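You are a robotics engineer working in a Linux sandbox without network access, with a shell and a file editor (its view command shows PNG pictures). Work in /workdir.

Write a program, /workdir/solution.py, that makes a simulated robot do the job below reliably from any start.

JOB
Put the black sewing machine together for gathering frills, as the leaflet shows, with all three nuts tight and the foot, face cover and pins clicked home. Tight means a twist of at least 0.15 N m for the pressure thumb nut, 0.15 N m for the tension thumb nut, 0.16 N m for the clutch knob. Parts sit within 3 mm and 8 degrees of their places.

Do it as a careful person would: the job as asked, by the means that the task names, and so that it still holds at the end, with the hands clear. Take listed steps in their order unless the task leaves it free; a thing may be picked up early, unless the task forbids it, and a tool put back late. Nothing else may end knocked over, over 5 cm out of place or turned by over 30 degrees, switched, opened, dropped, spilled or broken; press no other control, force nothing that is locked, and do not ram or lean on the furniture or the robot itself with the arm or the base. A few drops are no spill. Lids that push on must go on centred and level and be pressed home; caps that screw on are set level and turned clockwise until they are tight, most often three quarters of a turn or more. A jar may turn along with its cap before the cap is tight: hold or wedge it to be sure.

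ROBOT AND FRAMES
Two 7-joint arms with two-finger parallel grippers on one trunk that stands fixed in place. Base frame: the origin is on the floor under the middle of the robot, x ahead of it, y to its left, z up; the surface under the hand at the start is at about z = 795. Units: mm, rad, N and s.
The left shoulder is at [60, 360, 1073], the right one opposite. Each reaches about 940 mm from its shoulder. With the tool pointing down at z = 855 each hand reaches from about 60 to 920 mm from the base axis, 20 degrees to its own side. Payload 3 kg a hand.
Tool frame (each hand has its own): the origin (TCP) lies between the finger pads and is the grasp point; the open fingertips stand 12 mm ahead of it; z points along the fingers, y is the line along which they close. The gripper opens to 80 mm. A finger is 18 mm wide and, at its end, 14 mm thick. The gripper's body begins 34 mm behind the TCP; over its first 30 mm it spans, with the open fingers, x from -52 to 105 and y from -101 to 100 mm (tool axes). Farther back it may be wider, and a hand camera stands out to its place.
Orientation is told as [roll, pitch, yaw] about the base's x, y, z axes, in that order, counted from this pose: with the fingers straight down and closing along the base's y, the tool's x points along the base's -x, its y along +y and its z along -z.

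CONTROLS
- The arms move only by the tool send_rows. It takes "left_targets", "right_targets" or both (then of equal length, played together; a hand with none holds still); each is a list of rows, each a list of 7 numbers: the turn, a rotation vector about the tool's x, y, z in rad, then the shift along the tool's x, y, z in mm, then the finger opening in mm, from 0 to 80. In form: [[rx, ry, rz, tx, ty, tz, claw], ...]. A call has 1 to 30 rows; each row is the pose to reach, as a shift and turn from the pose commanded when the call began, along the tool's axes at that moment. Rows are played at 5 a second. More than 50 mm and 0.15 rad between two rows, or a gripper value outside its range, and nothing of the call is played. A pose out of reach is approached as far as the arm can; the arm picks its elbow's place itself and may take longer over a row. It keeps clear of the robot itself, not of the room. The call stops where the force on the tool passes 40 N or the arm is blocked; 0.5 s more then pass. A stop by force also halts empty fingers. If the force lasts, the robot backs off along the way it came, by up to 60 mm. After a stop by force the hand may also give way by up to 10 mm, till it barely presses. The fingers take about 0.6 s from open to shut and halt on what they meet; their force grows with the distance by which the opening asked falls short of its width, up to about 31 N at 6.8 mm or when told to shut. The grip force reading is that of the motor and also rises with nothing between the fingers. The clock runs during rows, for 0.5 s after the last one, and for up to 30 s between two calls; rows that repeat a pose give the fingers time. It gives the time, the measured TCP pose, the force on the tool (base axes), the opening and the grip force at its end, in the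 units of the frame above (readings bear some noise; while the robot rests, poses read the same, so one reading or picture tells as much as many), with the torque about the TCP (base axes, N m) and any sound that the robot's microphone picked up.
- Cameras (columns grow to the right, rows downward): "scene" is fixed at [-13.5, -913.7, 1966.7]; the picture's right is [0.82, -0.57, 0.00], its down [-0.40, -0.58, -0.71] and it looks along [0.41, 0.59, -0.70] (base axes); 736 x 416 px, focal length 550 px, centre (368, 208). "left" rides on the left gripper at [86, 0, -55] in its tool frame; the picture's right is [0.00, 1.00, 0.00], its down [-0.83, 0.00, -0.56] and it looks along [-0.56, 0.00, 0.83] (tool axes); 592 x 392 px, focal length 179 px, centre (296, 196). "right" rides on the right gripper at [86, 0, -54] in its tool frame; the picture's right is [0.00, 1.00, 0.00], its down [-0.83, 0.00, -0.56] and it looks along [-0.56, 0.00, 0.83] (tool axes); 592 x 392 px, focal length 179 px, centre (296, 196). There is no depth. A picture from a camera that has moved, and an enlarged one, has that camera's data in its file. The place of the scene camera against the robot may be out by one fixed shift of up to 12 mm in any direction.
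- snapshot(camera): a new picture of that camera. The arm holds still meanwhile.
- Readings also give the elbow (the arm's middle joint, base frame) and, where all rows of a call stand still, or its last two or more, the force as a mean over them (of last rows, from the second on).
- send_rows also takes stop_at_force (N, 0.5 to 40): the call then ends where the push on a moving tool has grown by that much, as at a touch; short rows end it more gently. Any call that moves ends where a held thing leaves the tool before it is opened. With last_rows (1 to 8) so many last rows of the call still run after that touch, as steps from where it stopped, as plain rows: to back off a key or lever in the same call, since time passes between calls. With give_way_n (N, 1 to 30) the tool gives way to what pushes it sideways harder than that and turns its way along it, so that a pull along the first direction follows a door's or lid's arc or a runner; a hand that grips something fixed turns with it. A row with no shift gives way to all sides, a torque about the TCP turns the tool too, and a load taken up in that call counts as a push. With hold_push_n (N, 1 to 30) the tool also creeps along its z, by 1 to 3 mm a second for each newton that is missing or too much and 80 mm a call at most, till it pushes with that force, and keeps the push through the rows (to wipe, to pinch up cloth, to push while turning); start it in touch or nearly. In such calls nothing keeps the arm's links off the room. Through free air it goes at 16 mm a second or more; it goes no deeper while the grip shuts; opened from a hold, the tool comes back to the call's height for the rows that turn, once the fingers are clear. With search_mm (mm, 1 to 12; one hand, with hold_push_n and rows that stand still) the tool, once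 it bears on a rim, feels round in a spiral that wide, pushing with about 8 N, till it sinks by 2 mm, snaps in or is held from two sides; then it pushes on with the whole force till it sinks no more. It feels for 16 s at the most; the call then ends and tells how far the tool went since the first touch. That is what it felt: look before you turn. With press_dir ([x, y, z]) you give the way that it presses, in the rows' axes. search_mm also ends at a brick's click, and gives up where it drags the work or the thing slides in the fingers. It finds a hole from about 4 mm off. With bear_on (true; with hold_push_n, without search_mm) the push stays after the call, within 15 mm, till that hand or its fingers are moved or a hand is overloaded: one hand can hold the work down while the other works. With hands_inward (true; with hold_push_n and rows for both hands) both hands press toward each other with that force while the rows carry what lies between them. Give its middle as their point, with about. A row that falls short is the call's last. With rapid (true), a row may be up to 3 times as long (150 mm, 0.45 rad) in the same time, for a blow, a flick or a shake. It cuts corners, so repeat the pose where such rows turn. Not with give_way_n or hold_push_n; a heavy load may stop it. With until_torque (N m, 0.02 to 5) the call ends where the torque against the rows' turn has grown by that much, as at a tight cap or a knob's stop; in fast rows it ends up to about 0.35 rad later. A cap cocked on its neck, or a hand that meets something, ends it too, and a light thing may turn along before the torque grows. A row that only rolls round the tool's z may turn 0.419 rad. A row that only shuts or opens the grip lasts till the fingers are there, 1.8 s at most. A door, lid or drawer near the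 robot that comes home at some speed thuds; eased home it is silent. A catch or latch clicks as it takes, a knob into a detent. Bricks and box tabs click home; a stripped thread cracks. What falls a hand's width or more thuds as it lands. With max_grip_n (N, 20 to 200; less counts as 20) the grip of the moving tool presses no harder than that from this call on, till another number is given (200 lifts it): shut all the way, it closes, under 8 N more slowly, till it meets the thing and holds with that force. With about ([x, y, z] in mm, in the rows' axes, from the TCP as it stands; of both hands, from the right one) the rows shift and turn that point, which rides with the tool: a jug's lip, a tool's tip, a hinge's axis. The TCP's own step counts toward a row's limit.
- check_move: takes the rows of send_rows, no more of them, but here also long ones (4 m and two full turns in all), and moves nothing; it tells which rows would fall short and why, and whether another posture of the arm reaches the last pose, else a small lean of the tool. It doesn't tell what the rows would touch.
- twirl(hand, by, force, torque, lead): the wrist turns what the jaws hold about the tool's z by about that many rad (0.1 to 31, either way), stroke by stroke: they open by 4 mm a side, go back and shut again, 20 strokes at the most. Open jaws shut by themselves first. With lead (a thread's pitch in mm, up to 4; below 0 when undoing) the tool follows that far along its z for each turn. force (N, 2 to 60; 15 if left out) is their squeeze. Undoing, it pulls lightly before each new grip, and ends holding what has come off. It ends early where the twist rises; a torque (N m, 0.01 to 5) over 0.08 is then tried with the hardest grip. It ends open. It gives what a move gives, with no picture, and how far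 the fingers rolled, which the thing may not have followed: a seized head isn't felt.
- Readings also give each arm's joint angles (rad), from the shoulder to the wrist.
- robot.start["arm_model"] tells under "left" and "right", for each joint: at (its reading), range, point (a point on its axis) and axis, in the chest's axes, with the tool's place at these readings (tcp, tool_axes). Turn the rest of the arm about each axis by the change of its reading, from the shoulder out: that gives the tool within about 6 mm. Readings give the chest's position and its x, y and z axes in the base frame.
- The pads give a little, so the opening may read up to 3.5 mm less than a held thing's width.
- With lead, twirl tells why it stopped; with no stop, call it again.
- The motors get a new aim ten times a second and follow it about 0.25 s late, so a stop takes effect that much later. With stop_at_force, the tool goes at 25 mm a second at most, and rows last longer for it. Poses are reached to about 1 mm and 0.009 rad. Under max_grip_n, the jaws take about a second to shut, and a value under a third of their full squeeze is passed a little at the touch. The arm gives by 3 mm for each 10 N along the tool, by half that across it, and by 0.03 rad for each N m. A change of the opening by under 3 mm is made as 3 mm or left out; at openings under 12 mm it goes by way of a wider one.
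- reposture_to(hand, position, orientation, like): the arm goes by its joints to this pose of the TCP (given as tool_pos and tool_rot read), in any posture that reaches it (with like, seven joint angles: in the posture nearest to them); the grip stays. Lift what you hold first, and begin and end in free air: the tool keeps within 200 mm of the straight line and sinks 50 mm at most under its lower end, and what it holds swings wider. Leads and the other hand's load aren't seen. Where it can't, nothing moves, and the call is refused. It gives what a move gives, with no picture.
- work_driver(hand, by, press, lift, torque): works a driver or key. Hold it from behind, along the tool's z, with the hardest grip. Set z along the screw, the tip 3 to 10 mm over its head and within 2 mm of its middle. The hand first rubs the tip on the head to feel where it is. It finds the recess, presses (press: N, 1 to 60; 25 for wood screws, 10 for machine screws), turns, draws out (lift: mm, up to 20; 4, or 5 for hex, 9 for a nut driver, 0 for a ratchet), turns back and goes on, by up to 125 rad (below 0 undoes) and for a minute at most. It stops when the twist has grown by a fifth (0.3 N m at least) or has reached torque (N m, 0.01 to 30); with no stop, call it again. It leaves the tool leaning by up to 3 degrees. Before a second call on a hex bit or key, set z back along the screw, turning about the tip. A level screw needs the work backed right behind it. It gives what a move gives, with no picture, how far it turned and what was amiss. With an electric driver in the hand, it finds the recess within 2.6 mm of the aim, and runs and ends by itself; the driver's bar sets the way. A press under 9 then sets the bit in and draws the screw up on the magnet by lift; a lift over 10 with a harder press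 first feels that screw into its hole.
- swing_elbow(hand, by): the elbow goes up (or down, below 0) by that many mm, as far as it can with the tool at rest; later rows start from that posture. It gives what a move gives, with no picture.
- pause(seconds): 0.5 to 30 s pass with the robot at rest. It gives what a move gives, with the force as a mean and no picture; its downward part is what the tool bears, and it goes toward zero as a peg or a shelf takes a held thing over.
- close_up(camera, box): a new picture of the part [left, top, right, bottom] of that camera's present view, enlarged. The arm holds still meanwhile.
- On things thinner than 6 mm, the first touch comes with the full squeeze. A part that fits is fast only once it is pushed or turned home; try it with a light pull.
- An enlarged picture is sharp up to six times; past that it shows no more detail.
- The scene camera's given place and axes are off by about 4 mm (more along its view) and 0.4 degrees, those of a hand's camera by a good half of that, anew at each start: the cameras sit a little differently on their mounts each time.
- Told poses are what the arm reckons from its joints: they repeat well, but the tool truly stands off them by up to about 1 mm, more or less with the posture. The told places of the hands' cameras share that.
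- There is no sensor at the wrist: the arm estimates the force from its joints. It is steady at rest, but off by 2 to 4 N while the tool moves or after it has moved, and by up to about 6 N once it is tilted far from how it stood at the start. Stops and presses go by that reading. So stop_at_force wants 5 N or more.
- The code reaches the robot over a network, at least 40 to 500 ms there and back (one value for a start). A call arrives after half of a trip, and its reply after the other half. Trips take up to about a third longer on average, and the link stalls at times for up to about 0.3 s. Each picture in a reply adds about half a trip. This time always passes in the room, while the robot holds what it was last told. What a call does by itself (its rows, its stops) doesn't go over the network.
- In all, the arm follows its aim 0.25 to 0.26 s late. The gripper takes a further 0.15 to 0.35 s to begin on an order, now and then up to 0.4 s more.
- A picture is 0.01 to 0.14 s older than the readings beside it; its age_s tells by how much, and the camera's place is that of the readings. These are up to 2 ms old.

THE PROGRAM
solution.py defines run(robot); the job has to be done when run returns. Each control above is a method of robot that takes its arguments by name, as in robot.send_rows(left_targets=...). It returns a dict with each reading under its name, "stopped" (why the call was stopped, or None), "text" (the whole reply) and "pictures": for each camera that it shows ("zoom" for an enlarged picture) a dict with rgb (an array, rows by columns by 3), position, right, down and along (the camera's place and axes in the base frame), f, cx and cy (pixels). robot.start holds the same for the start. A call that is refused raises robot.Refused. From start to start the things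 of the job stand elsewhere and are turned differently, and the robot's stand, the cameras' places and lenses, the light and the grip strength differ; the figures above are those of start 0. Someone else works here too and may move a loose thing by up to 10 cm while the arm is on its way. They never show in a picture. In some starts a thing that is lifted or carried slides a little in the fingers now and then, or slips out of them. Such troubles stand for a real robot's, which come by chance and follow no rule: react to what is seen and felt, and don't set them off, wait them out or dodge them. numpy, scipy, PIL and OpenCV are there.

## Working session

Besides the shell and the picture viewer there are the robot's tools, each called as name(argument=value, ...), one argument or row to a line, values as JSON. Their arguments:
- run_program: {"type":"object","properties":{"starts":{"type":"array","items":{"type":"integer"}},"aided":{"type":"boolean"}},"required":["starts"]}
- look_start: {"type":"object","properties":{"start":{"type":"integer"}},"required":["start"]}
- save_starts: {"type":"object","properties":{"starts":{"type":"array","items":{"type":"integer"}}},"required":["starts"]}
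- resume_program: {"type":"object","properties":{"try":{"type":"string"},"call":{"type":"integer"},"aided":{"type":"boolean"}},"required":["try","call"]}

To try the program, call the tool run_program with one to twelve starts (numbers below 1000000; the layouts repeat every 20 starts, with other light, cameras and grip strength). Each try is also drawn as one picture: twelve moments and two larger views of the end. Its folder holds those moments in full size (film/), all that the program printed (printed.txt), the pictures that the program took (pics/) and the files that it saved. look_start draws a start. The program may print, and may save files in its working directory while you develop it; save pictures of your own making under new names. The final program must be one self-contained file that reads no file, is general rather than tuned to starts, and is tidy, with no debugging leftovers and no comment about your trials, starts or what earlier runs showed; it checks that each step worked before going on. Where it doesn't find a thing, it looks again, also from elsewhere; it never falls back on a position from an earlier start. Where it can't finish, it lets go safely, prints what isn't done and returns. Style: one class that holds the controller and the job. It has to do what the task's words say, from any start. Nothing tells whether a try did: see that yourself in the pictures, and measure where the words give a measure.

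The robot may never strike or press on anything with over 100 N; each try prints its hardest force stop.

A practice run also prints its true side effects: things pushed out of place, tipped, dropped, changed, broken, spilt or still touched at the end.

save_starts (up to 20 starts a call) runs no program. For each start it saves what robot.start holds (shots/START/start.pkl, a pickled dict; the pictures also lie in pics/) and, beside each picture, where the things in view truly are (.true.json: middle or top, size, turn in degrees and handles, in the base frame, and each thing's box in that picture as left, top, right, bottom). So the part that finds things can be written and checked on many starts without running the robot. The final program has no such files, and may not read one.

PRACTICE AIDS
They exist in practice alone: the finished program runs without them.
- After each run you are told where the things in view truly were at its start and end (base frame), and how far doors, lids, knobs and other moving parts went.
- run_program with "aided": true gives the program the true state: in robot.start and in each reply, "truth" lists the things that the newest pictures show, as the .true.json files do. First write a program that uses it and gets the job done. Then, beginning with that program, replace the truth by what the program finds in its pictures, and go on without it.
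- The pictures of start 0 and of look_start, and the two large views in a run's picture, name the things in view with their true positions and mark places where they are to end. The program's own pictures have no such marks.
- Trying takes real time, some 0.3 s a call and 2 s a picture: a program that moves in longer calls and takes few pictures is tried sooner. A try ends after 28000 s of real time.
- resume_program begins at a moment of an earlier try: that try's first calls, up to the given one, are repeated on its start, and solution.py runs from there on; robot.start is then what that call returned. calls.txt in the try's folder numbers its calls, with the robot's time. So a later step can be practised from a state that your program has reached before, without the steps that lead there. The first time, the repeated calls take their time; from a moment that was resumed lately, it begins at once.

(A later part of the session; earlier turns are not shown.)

View /workdir/v/a.png

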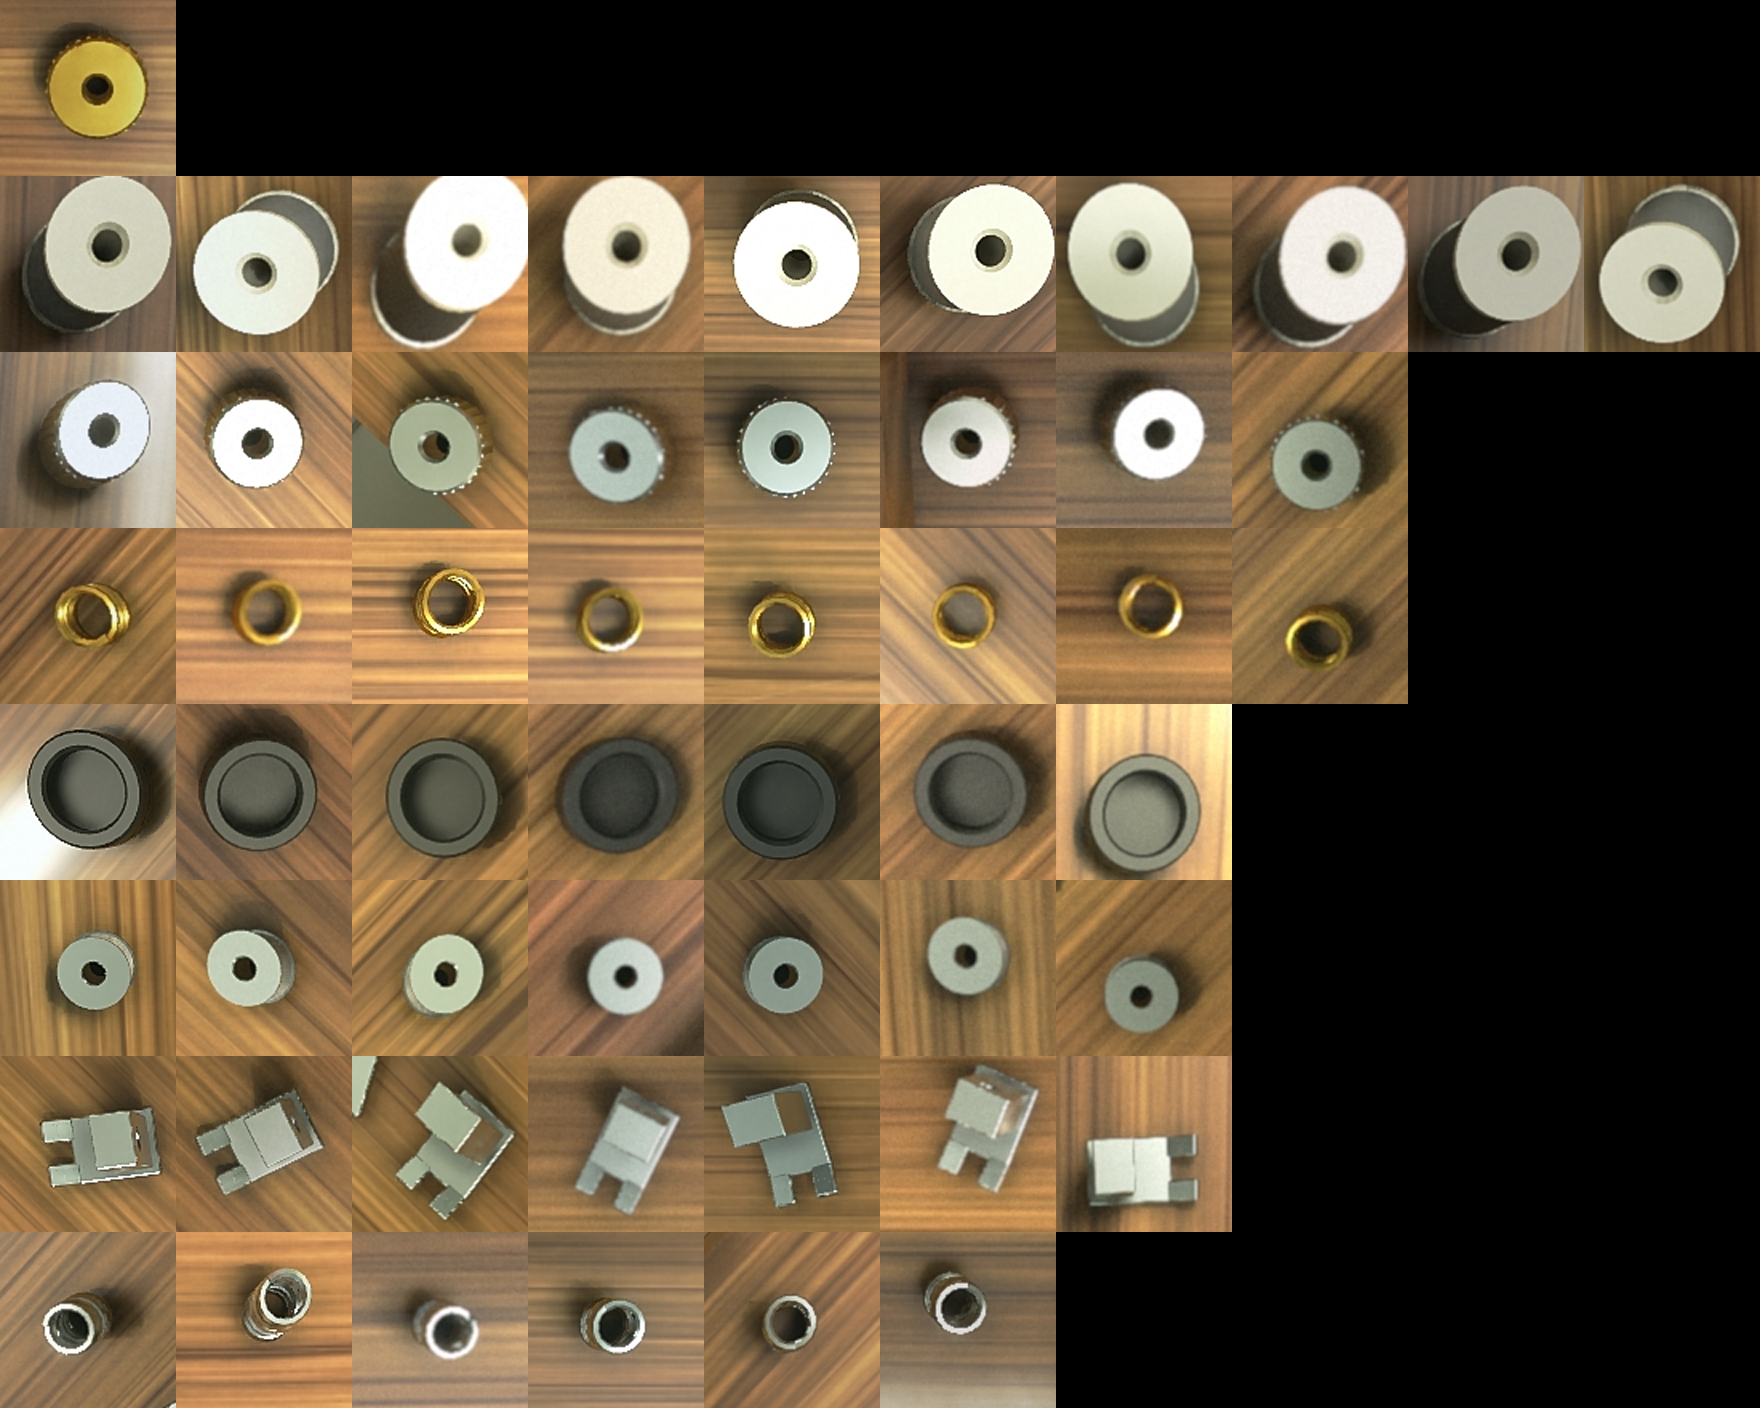

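```bash
cd /workdir; ls; cat build.sh; wc -l src/*.py; cat src/a_head.py src/b_const.py
```

```text
M.pkl
P0.pkl
Q0.pkl
__pycache__
ba.py
build.sh
collect.py
dev.py
fake.py
feas.py
feas2.py
feas3.py
feas4.py
feas5.py
feas6.py
geo.py
harness.py
job.py
last.sh
lay.py
lg.py
mech.py
mosaic.py
pics
pics.py
resume.txt
runs
shots
solution.py
src
start0
t_cal.py
t_kin.py
truth.py
v
cat src/[a-z]_*.py > job.py
   88 src/a_head.py
   27 src/b_const.py
  280 src/c_motion.py
   91 src/d_eyes.py
  486 total
"""Sets up the black sewing machine for gathering frills, in the order of the leaflet.

Units are mm, rad and N. A pose is a 4 x 4 matrix. The machine's frame has its origin in the
middle of the bed's top, x to the back, y toward the needle end and z up.
"""
import cv2
import numpy as np
from scipy import ndimage
from scipy.optimize import least_squares, linear_sum_assignment
from scipy.spatial.transform import Rotation

X, Y, Z = np.eye(3)
HANDS = ("left", "right")
DOWN = np.diag([-1.0, 1.0, -1.0, 1.0])


def unit(v):
    v = np.asarray(v, float)
    return v / np.linalg.norm(v, axis=-1, keepdims=True)


def shift(x=0.0, y=0.0, z=0.0):
    pose = np.eye(4)
    pose[:3, 3] = x, y, z
    return pose


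def turn(axis, degrees):
    return twist([*(unit(axis) * np.radians(degrees)), 0, 0, 0])


def twist(six):
    """The pose with this rotation vector and shift."""
    pose = shift(*six[3:6])
    pose[:3, :3] = Rotation.from_rotvec(np.array(six[:3], float)).as_matrix()
    return pose


def untwist(pose):
    return np.r_[Rotation.from_matrix(pose[:3, :3]).as_rotvec(), pose[:3, 3]]


def roll_pitch_yaw(pose):
    yaw = np.arctan2(pose[1, 0], pose[0, 0])
    rest = turn(Z, -np.degrees(yaw)) @ pose
    return [float(np.arctan2(-rest[1, 2], rest[1, 1])), float(np.arctan2(-rest[2, 0], rest[0, 0])), float(yaw)]


def inv(pose):
    return np.linalg.inv(pose)


def apply(pose, points):
    return np.asarray(points, float) @ pose[:3, :3].T + pose[:3, 3]


def box(x, y, z, frame=np.eye(4)):
    """An obstacle with these spans in the given frame, as its pose and half sizes."""
    spans = np.array([x, y, z], float)
    return frame @ shift(*spans.mean(1)), np.ptp(spans, axis=1) / 2


def camera_pose(picture):
    pose = shift(*picture["position"])
    pose[:3, :3] = Rotation.from_matrix(np.c_[picture["right"], picture["down"], picture["along"]]).as_matrix()
    return pose


def project(view, points):
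    local = apply(inv(view["pose"]), points)
    return view["centre"] + view["f"] * local[..., :2] / np.maximum(local[..., 2:], 1)


def sample(view, points, image=None):
    """What the view shows at these points (rows, columns, 3); not a number outside its picture."""
    pixels = project(view, points).astype(np.float32)
    return cv2.remap(view["rgb"] if image is None else image, pixels, None, cv2.INTER_LINEAR,
                     borderValue=(np.nan,) * 3)


def plane(frame, half, step):
    """A grid of points (x, y, 3) on the frame's xy plane, so far to either side of its origin."""
    x, y = np.meshgrid(*(np.arange(-round(h / step), round(h / step) + 1) * step for h in half), indexing="ij")
    return apply(frame, np.dstack([x, y, 0 * x]))


def yellowness(rgb):
    return rgb[..., :2].min(-1) - rgb[..., 2]


# The hand as balls (x, y, z, radius) in the tool's frame; FINGER's y counts from the pad's face.
HAND = np.array([(0, y, z, 19) for y in np.linspace(-83, 83, 9) for z in (-52, -70, -86)]
                + [(-40, y, z, 14) for y in (-7, 7) for z in (-54, -70)]
                + [(90, -8, -66, 22), (90, 8, -66, 22), (55, 0, -85, 13), (0, -92, -105, 17),
                   (0, -65, -120, 13), (0, 70, -130, 25), (0, 0, -135, 46), (0, 0, -170, 46)], float)
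FINGER = np.array([(x, 7.3, z, 7.3) for x in (-3, 3) for z in (4.7, -2)]
                  + [(0, 14, -14, 9), (0, 18, -27, 10)], float)

# Obstacles in the machine's frame, as spans of x, y and z.
TABLE = -60.3
MACHINE = [((-102, 102), (-193, 193), (TABLE, -5)), ((-90, 90), (-181, 181), (-5, 0)),
           ((-23, 23), (50, 98), (68, 197)), ((-10, 15), (70, 84), (10, 70)),
           ((-66, -23), (58, 86), (104, 132)), ((-13, 13), (61, 87), (190, 240)),
           ((-33, 33), (-165, 60), (122, 183)), ((-16, 16), (-100, 0), (183, 196)),
           ((-40, 40), (-180, -85), (0, 130)), ((-57, -30), (-140, -115), (60, 140)),
           ((-17, 17), (-233, -160), (130, 164))]
ROOM = [((-262, 470), (-2000, 662), (-200, TABLE)), ((462, 700), (-2000, 2000), (-800, 2000)),
        ((-2000, 700), (660, 900), (-800, 2000)), ((335, 440), (410, 585), (TABLE, 170))]
# The robot's own platform, mast and head, in the base frame.
STAND = [((-210, 180), (-470, 470), (600, 740)), ((-195, -120), (-38, 38), (740, 1600)),
         ((-215, -15), (-90, 90), (1430, 1650))]

# The gilt diamonds along the bed's front and back edges.
BED_HEIGHT = 800.0
DIAMONDS = np.array([(x, 161.0 - 16.13 * k, 0.0) for x in (-71.5, 71.5) for k in range(15)])
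```

```bash
cd /workdir; cat src/c_motion.py src/d_eyes.py
```

```text
class Trouble(Exception):
    """Something did not go as it should."""


class SewingMachineJob:
    """The controller of both arms, their eyes, and the job."""

    def __init__(self, robot):
        self.robot = robot
        self.now = robot.start
        self.random = np.random.default_rng(0)
        self.arms = {hand: self.read_arm(hand) for hand in HANDS}
        self.claw = {hand: 80.0 for hand in HANDS}
        self.load = {hand: np.zeros((0, 4)) for hand in HANDS}
        self.mount = {hand: np.eye(4) for hand in HANDS}
        self.lens = {hand: inv(self.tool(hand)) @ camera_pose(self.now["pictures"][hand]) for hand in HANDS}
        self.machine = None
        self.fixed = [box(*spans) for spans in STAND]
        self.things = {}
        self.heard = ""
        self.aim = {}

    # ---------------------------------------------------------------- kinematics

    def read_arm(self, hand):
        """The arm's joints, and balls that cover its links, in the posture of the start."""
        model, chest = self.now["arm_model"][hand], np.array(self.now["chest position"])
        point, axis = model["point"] + chest, unit(model["axis"])
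        tool = shift(*(model["tcp"] + chest))
        tool[:3, :3] = Rotation.from_matrix(np.array(model["tool_axes"]).T).as_matrix()
        shoulder, upper, elbow, wrist = point[0], point[2], point[3], point[4]
        forearm = axis[4] * np.sign(axis[4] @ (wrist - elbow))
        inner = axis[5] * (1 if hand == "right" else -1)
        balls = [(0, shoulder - Z * d, 70) for d in (90, 170, 250)]
        balls += [(2, shoulder + axis[1] * d, 62) for d in (-60, 60)]
        balls += [(2, shoulder + (upper - shoulder) * k, 60) for k in (0.3, 0.55, 0.8)]
        balls += [(3, elbow + axis[3] * d, 60) for d in (-55, 0, 55)]
        balls += [(4, wrist - forearm * d, 58) for d in (350, 280, 215)]
        balls += [(5, wrist - forearm * d + inner * 70, 36) for d in (160, 110, 60)]
        balls += [(5, wrist + inner * d, 50) for d in (0, 40, 75)]
        balls += [(6, apply(tool, (0, 0, z)), 47) for z in (-205, -240)]
        cross = np.array([np.cross(np.eye(3), a) for a in axis])
        link, middle, radius = map(np.array, zip(*balls))
        return dict(at=np.array(model["at"]), limits=np.array(model["range"]).T, point=point, axis=axis,
                    cross=cross, tool=tool, link=link, middle=middle, radius=radius)

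    def links(self, hand, q):
        """For each of the postures q, how its eight links stand against the start."""
        arm = self.arms[hand]
        angle = (np.atleast_2d(q) - arm["at"])[..., None, None]
        rot = np.eye(3) + np.sin(angle) * arm["cross"] + (1 - np.cos(angle)) * (arm["cross"] @ arm["cross"])
        links = np.tile(np.eye(4), (len(rot), 8, 1, 1))
        links[:, 1:, :3, :3] = rot
        links[:, 1:, :3, 3] = arm["point"] - (rot @ arm["point"][..., None])[..., 0]
        for i in range(2, 8):
            links[:, i] = links[:, i - 1] @ links[:, i]
        return links

    def solve(self, hand, pose, seeds, rounds=40):
        """Postures near the seeds that put the tool at the pose, and which of them truly do."""
        arm, q = self.arms[hand], np.array(seeds, float, ndmin=2)
        low, high = arm["limits"]
        for k in range(rounds):
            links = self.links(hand, q)
            tool = links[:, 7] @ arm["tool"]
            axis = (links[:, :7, :3, :3] @ arm["axis"][..., None])[..., 0]
            point = (links[:, :7, :3, :3] @ arm["point"][..., None])[..., 0] + links[:, :7, :3, 3]
            miss = np.c_[(pose[:3, 3] - tool[:, :3, 3]) / 300,
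                         Rotation.from_matrix(pose[:3, :3] @ tool[:, :3, :3].mT).as_rotvec()]
            jacobian = np.concatenate([np.cross(axis, tool[:, None, :3, 3] - point) / 300, axis], 2).mT
            inverse = jacobian.mT @ np.linalg.inv(jacobian @ jacobian.mT + 1e-3 * np.eye(6))
            step = (inverse @ miss[..., None])[..., 0]
            if k < rounds - 4:
                inward = 0.5 * (np.maximum(0, low + 0.45 - q) - np.maximum(0, q - high + 0.45))
                step += inward - (inverse @ jacobian @ inward[..., None])[..., 0]
            q = np.clip(q + step / np.maximum(1, np.abs(step).max(1, keepdims=True) / 0.5), low, high)
        return q, np.abs(miss).max(1) < 0.004

    def joints(self, hand):
        return np.array(self.now[hand + "_joint angles"])

    def tool(self, hand):
        pose = shift(*self.now[hand + "_tool_pos"])
        pose[:3, :3] = Rotation.from_euler("xyz", self.now[hand + "_tool_rot"]).as_matrix()
        return pose @ DOWN

    # ---------------------------------------------------------------- keeping clear

    def obstacles(self, skip=()):
        return self.fixed + [b for name, thing in self.things.items() if name not in skip for b in thing["boxes"]]

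    @staticmethod
    def box_gap(middles, radii, boxes):
        """The least gap between balls (posture, ball, 3) and boxes, for each posture."""
        gap = np.full(len(middles), np.inf)
        for pose, half in boxes:
            out = np.abs((middles - pose[:3, 3]) @ pose[:3, :3]) - half
            apart = np.sqrt((np.maximum(out, 0) ** 2).sum(2)) + np.minimum(out.max(2), 0)
            gap = np.minimum(gap, (apart - radii).min(1))
        return gap

    @staticmethod
    def ball_gap(middles, radii, others, other_radii):
        apart = np.linalg.norm(middles[:, :, None] - others[:, None], axis=3)
        return (apart - radii[:, None] - other_radii).min((1, 2))

    def hand_balls(self, hand, tools, claw=None, fingers=True):
        """Middles (pose, ball, 3) and radii of the hand and its load at these tool poses."""
        finger = FINGER + (0, (self.claw[hand] if claw is None else claw) / 2, 0, 0)
        balls = np.vstack([HAND, finger, finger * (1, -1, 1, 1), self.load[hand]]) if fingers else HAND
        tools = np.reshape(tools, (-1, 4, 4))
        return balls[:, :3] @ tools[:, :3, :3].mT + tools[:, None, :3, 3], balls[:, 3]

    def arm_balls(self, hand, q):
        arm, links = self.arms[hand], self.links(hand, q)
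        moved = links[:, arm["link"]]
        middles = (moved[..., :3, :3] @ arm["middle"][..., None])[..., 0] + moved[..., :3, 3]
        return middles, arm["radius"], links[:, 7] @ arm["tool"]

    def gap(self, hand, q, with_hand=True):
        """How far the arm is from the room, the other arm and itself, for each posture."""
        link = self.arms[hand]["link"]
        arm, radii, tools = self.arm_balls(hand, q)
        body, body_radii = self.hand_balls(hand, tools, fingers=with_hand)
        other = HANDS[hand == "left"]
        far, far_radii, far_tool = self.arm_balls(other, self.joints(other))
        far_body, far_body_radii = self.hand_balls(other, far_tool)
        far, far_radii = np.hstack([far, far_body[:, ::3]]), np.r_[far_radii, far_body_radii[::3] + 15]
        outer = np.hstack([arm[:, link >= 5], body]), np.r_[radii[link >= 5], body_radii]
        fore = (link == 4) | (link == 5) & (radii < 40)
        gaps = [self.box_gap(arm[:, link > 2], radii[link > 2], self.obstacles()),
                self.ball_gap(*outer, arm[:, link <= 2], radii[link <= 2]),
                self.ball_gap(body[:, :len(HAND) - 2], body_radii[:len(HAND) - 2], arm[:, fore], radii[fore]),
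                self.ball_gap(np.hstack([arm, body[:, ::3]]), np.r_[radii, body_radii[::3]], far, far_radii) - 25,
                self.box_gap(body, body_radii, self.obstacles() if with_hand else self.fixed[:len(STAND)])]
        return np.min(gaps, axis=0)

    def hand_gap(self, hand, poses, claw=None, skip=()):
        return self.box_gap(*self.hand_balls(hand, poses, claw), self.obstacles(skip))

    # ---------------------------------------------------------------- planning

    def posture(self, hand, poses, wide=False):
        """The best posture at the first pose from which the arm can run through the others, and its cost."""
        low, high = self.arms[hand]["limits"]
        start = self.joints(hand)
        usual = np.array([0, 0, 0, 2.1, 0, 1.0, -0.8])
        seeds = usual + self.random.uniform(-1, 1, (32, 7)) * (1.8, 1.2, 1.8, 0.7, 2.4, 1.2, 2.6)
        if wide:
            seeds = np.vstack([seeds, self.random.uniform(low, high, (300, 7))])
        first, good = self.solve(hand, poses[0], np.vstack([start, seeds]))
        first = q = first[good]
        gap, room = np.full(len(q), np.inf), np.full(len(q), np.inf)
        for pose in [poses[0]] + [p for a, b in zip(poses, poses[1:]) for p in self.between(a, b, 60, 0.5)]:
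            if len(q):
                q, good = self.solve(hand, pose, q, 7)
                gap = np.minimum(gap, np.where(good, self.gap(hand, q, with_hand=False), -np.inf))
                room = np.minimum(room, np.minimum(q - low, high - q).min(1))
        cost = (0.25 * np.linalg.norm((first - start) * (1, 1, 1, 1, 0.7, 0.7, 0.4), axis=1)
                + 0.3 * np.linalg.norm((first - usual) * (0.8, 1, 0.8, 0, 0.8, 0, 0.2), axis=1)
                + np.maximum(0, 60 - gap) / 15 + 8 * np.maximum(0, 0.3 - room) + 1.5 * (first[:, 5] < 0.15))
        cost[(gap < 12) | (room < 0.06)] = np.inf
        return (first[cost.argmin()], cost.min()) if np.isfinite(cost).any() else (None, np.inf)

    def choose(self, hand, ways, claw=None, skip=(), need=2.0):
        """Of several ways (lists of tool poses) the best one that is clear, as cost, way and first posture."""
        gaps = np.array([self.hand_gap(hand, [p for a, b in zip(way, way[1:]) for p in self.between(a, b, 15, 0.3)]
                                       + way[:1], claw, skip).min() for way in ways])
        best = np.inf, None, None
        for wide in (False, True):
            for k in np.argsort(-gaps):
                tight = max(0, 20 - gaps[k]) / 6
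                if gaps[k] >= need and tight + 1.2 < best[0]:
                    q, cost = self.posture(hand, ways[k], wide)
                    if cost + tight < best[0]:
                        best = cost + tight, ways[k], q
            if best[0] < 6:
                break
        return best

    @staticmethod
    def between(a, b, step, angle):
        """Poses on the straight way from a to b, b included."""
        way = untwist(inv(a) @ b)
        count = int(max(1, np.ceil(np.linalg.norm(way[3:]) / step), np.ceil(np.linalg.norm(way[:3]) / angle)))
        return [a @ twist(way * k / count) for k in range(1, count + 1)]

    def route(self, hand, goal):
        """Postures that lead to the goal with straight runs of the joints clear of everything."""
        start = self.joints(hand)
        ends = self.gap(hand, [start, goal])

        def free(a, b):
            q = np.linspace(a, b, int(np.abs(b - a).max() / 0.04) + 2)
            need = [end - 3 + 60 * np.abs(q - at).max(1) for end, at in zip(ends, (start, goal))]
            need = np.minimum(30, np.min(need, axis=0))
            return all((self.gap(hand, q[k::4]) >= need[k::4]).all() for k in (2, 0, 1, 3) if len(q) > k)

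        def raised(q):
            tool = self.links(hand, q)[0, 7] @ self.arms[hand]["tool"]
            lifted, good = self.solve(hand, shift(z=max(0, 1130 - tool[2, 3])) @ tool, q, 15)
            return lifted[0] if good[0] else q

        def shortest(path):
            if len(path) < 3:
                return path
            far = next(k for k in range(len(path) - 1, 0, -1) if k == 1 or free(path[0], path[k]))
            return path[:1] + shortest(path[far:])

        if free(start, goal):
            return [start, goal]
        trees = [[[start]], [[goal]]]
        low, high = self.arms[hand]["limits"] + np.array([[0.1], [-0.1]])
        aims = [raised(start), raised(goal), raised((start + goal) / 2)]
        for k in range(500):
            spread = min(1.2, 0.2 + k / 100)
            aim = aims[k % 3] if k < 6 else np.clip(aims[k % 3] + self.random.normal(0, spread, 7), low, high)
            if self.gap(hand, aim)[0] < 30:
                continue
            joined = []
            for tree in trees:
                near = sorted(tree, key=lambda path: np.linalg.norm(path[-1] - aim))[:2]
                path = next((path for path in near if free(path[-1], aim)), None)
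                if path:
                    tree.append(path + [aim])
                    joined.append(tree[-1])
            if len(joined) == 2:
                return shortest(joined[0] + joined[1][-2::-1])
        raise Trouble(f"no free way for the {hand} arm")

    # ---------------------------------------------------------------- moving

    def call(self, control, **arguments):
        self.now = getattr(self.robot, control)(**arguments)
        self.heard += self.now["text"]
        self.aim = {}
        return self.now

    def plain(self, hand, a, b):
        """Whether reposture_to will run the joints straight from a to b."""
        tools = self.links(hand, np.linspace(a, b, 9))[:, 7] @ self.arms[hand]["tool"]
        places = tools[:, :3, 3]
        upright = (tools[:, :3, :3] @ tools[0, 2, :3])[:, 2].min() > np.cos(np.radians(16))
        return (np.linalg.norm(places - np.linspace(places[0], places[-1], 9), axis=1).max() < 120
                and places[:, 2].min() > places[[0, -1], 2].min() - 30 and np.abs(b - a)[:6].max() < 1.6
                and (upright or not len(self.load[hand])))

    def travel(self, hand, goal):
        """Takes the arm to the posture through free air, in runs that are too short to stray."""
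        path = self.route(hand, goal)
        for a, b in zip(path, path[1:]):
            while np.abs(b - a).max() > 1e-6:
                a = next(q for k in 0.85 ** np.arange(40) if self.plain(hand, a, q := a + (b - a) * k))
                pose = self.links(hand, a)[0, 7] @ self.arms[hand]["tool"]
                try:
                    self.call("reposture_to", hand=hand, position=pose[:3, 3].tolist(),
                              orientation=roll_pitch_yaw(pose @ DOWN), like=a.tolist())
                except self.robot.Refused:
                    self.move(hand, pose)
                if self.now["stopped"]:
                    raise Trouble(f"the {hand} arm was stopped on its way")

    def move(self, hand, pose, step=30, hold=0, **options):
        """Moves the tool straight to the pose; tells whether it got there without a stop."""
        here = self.aim.get(hand, self.tool(hand))
        rows = [[*untwist(inv(here) @ p), self.claw[hand]] for p in self.between(here, pose, step, 0.12)]
        rows = np.array(rows + rows[-1:] * hold)
        self.call("send_rows", **{hand + "_targets": rows[:30].tolist()}, **options)
        if len(rows) > 30 and not self.now["stopped"]:
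            return self.move(hand, pose, step, hold, **options)
        if not self.now["stopped"] and np.linalg.norm(self.tool(hand)[:3, 3] - pose[:3, 3]) > 2:
            self.aim = {hand: pose}
        return not self.now["stopped"]

    def grip(self, hand, claw, **options):
        self.claw[hand] = float(claw)
        self.call("send_rows", **{hand + "_targets": [[0, 0, 0, 0, 0, 0, self.claw[hand]]] * 2}, **options)
        return self.now[hand + "_opening"]

    # ---------------------------------------------------------------- seeing

    def shoot(self, hand, point, span):
        """An enlarged picture that is so many mm high round the point."""
        whole = self.robot.start["pictures"][hand]
        middle = np.array([whole["cx"], whole["cy"]])
        local = apply(inv(self.tool(hand) @ self.lens[hand]), point)
        half = middle * np.clip(whole["f"] * span / 2 / local[2] / middle[1], 1 / 6, 1)
        centre = np.clip(middle + whole["f"] * local[:2] / local[2], half, 2 * middle - half)
        zoom = self.robot.close_up(camera=hand, box=[*map(float, centre - half), *map(float, centre + half)])
        zoom = zoom["pictures"]["zoom"]
        return dict(hand=hand, rgb=np.asarray(zoom["rgb"], np.float32), told=camera_pose(zoom), f=zoom["f"],
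                    pose=camera_pose(zoom) @ self.mount[hand], centre=np.array([zoom["cx"], zoom["cy"]]) - 0.5)

    def face(self, hand, point, offsets, rolls=range(0, 360, 45)):
        """Brings the camera to the first of these offsets from the point that it can take, looking at it."""
        for offset in offsets:
            along = -unit(offset)
            right = unit(np.cross(along, X + Z))
            camera = shift(*np.add(point, offset))
            camera[:3, :3] = np.c_[right, np.cross(along, right), along]
            ways = [[camera @ turn(Z, roll) @ turn(X, -15) @ inv(self.lens[hand])] for roll in rolls]
            cost, _, q = self.choose(hand, ways, need=20)
            if cost < 8:
                self.travel(hand, q)
                return True
        return False

    @staticmethod
    def gilding(points, middles):
        """1 where these points of the bed lie on one of the diamonds, else 0."""
        x, y = np.moveaxis(np.abs(points[..., None, :2] - middles[:, :2]), -1, 0)
        return ((np.abs(x + y - 5.1) < 1.7) | (np.hypot(x, y - 8.1) < 1.6)).any(-1).astype(np.float32)

    def match_bed(self, views):
        """The machine's pose that best fits the black bed's front edge and its diamonds, and the score."""
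        origin = shift(-80, 0, 0)
        points = plane(origin, (40, 210), 2)
        off_bed = (points[..., 0] < -89) | (np.abs(points[..., 1]) > 180)
        pattern = cv2.GaussianBlur(0.6 * off_bed + 1.5 * self.gilding(points, DIAMONDS), (0, 0), 0.8)
        best = 0, None
        for yaw in range(-10, 11):
            frame = shift(460, 150, BED_HEIGHT) @ turn(Z, yaw)
            points = plane(frame, (260, 620), 2)
            seen = np.fmax.reduce([yellowness(sample(view, points)) for view in views])
            seen = np.nan_to_num(seen, nan=np.nanmean(seen) / 2)
            match = cv2.matchTemplate(seen, pattern.astype(np.float32), cv2.TM_CCOEFF_NORMED)
            if match.max() > best[0]:
                corner = np.unravel_index(match.argmax(), match.shape)
                frame[:3, 3] = points[tuple(np.add(corner, np.array(pattern.shape) // 2))]
                best = match.max(), frame @ inv(origin)
        return best

    def find_diamonds(self, view):
        """The diamonds that the view shows, as their places on the bed and their pixels."""
        mark = cv2.GaussianBlur(self.gilding(plane(np.eye(4), (8, 8), 1 / 3), np.zeros((1, 3))), (0, 0), 1.5)
        found = []
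        for diamond in DIAMONDS:
            seen = yellowness(sample(view, plane(self.machine @ shift(*diamond), (15, 15), 1 / 3)))
            if not seen.std() > 4:
                continue
            match = cv2.matchTemplate(seen, mark, cv2.TM_CCOEFF_NORMED)
            i, j = np.unravel_index(match.argmax(), match.shape)
            if match[i, j] > 0.78 and 0 < min(i, j) and max(i, j) < len(match) - 1:
                peak = [k + (a - c) / (2 * (a - 2 * b + c)) for k, (a, b, c) in
                        ((i, match[i - 1:i + 2, j]), (j, match[i, j - 1:j + 2]))]
                offset = np.r_[(np.array(peak) - len(match) // 2) / 3, 0]
                found.append([*diamond, *project(view, apply(self.machine, diamond + offset))])
        return np.array(found)

    def adjust(self, sightings):
        """Fits the machine's pose and the cameras' seats on their mounts to the diamonds seen."""
        guess = self.machine

        def unpack(x):
            return guess @ twist([0, 0, *x[:4]]), dict(left=twist(x[4:10]), right=twist(x[10:]))

        def misses(x):
            machine, mount = unpack(x)
            out = [x[4:] / np.tile(np.repeat([0.004, 2.0], 3), 2)]
            for view, found in sightings:
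                view = dict(view, pose=view["told"] @ mount[view["hand"]])
                points = apply(machine, found[:, :3])
                scale = apply(inv(view["pose"]), points)[:, 2:] / view["f"]
                out.append(((project(view, points) - found[:, 3:]) * scale / 0.25 / np.sqrt(len(found) / 3)).ravel())
            return np.concatenate(out)

        fit = least_squares(misses, np.zeros(16), loss="soft_l1", x_scale="jac")
        self.machine, self.mount = unpack(fit.x)
        return fit
```

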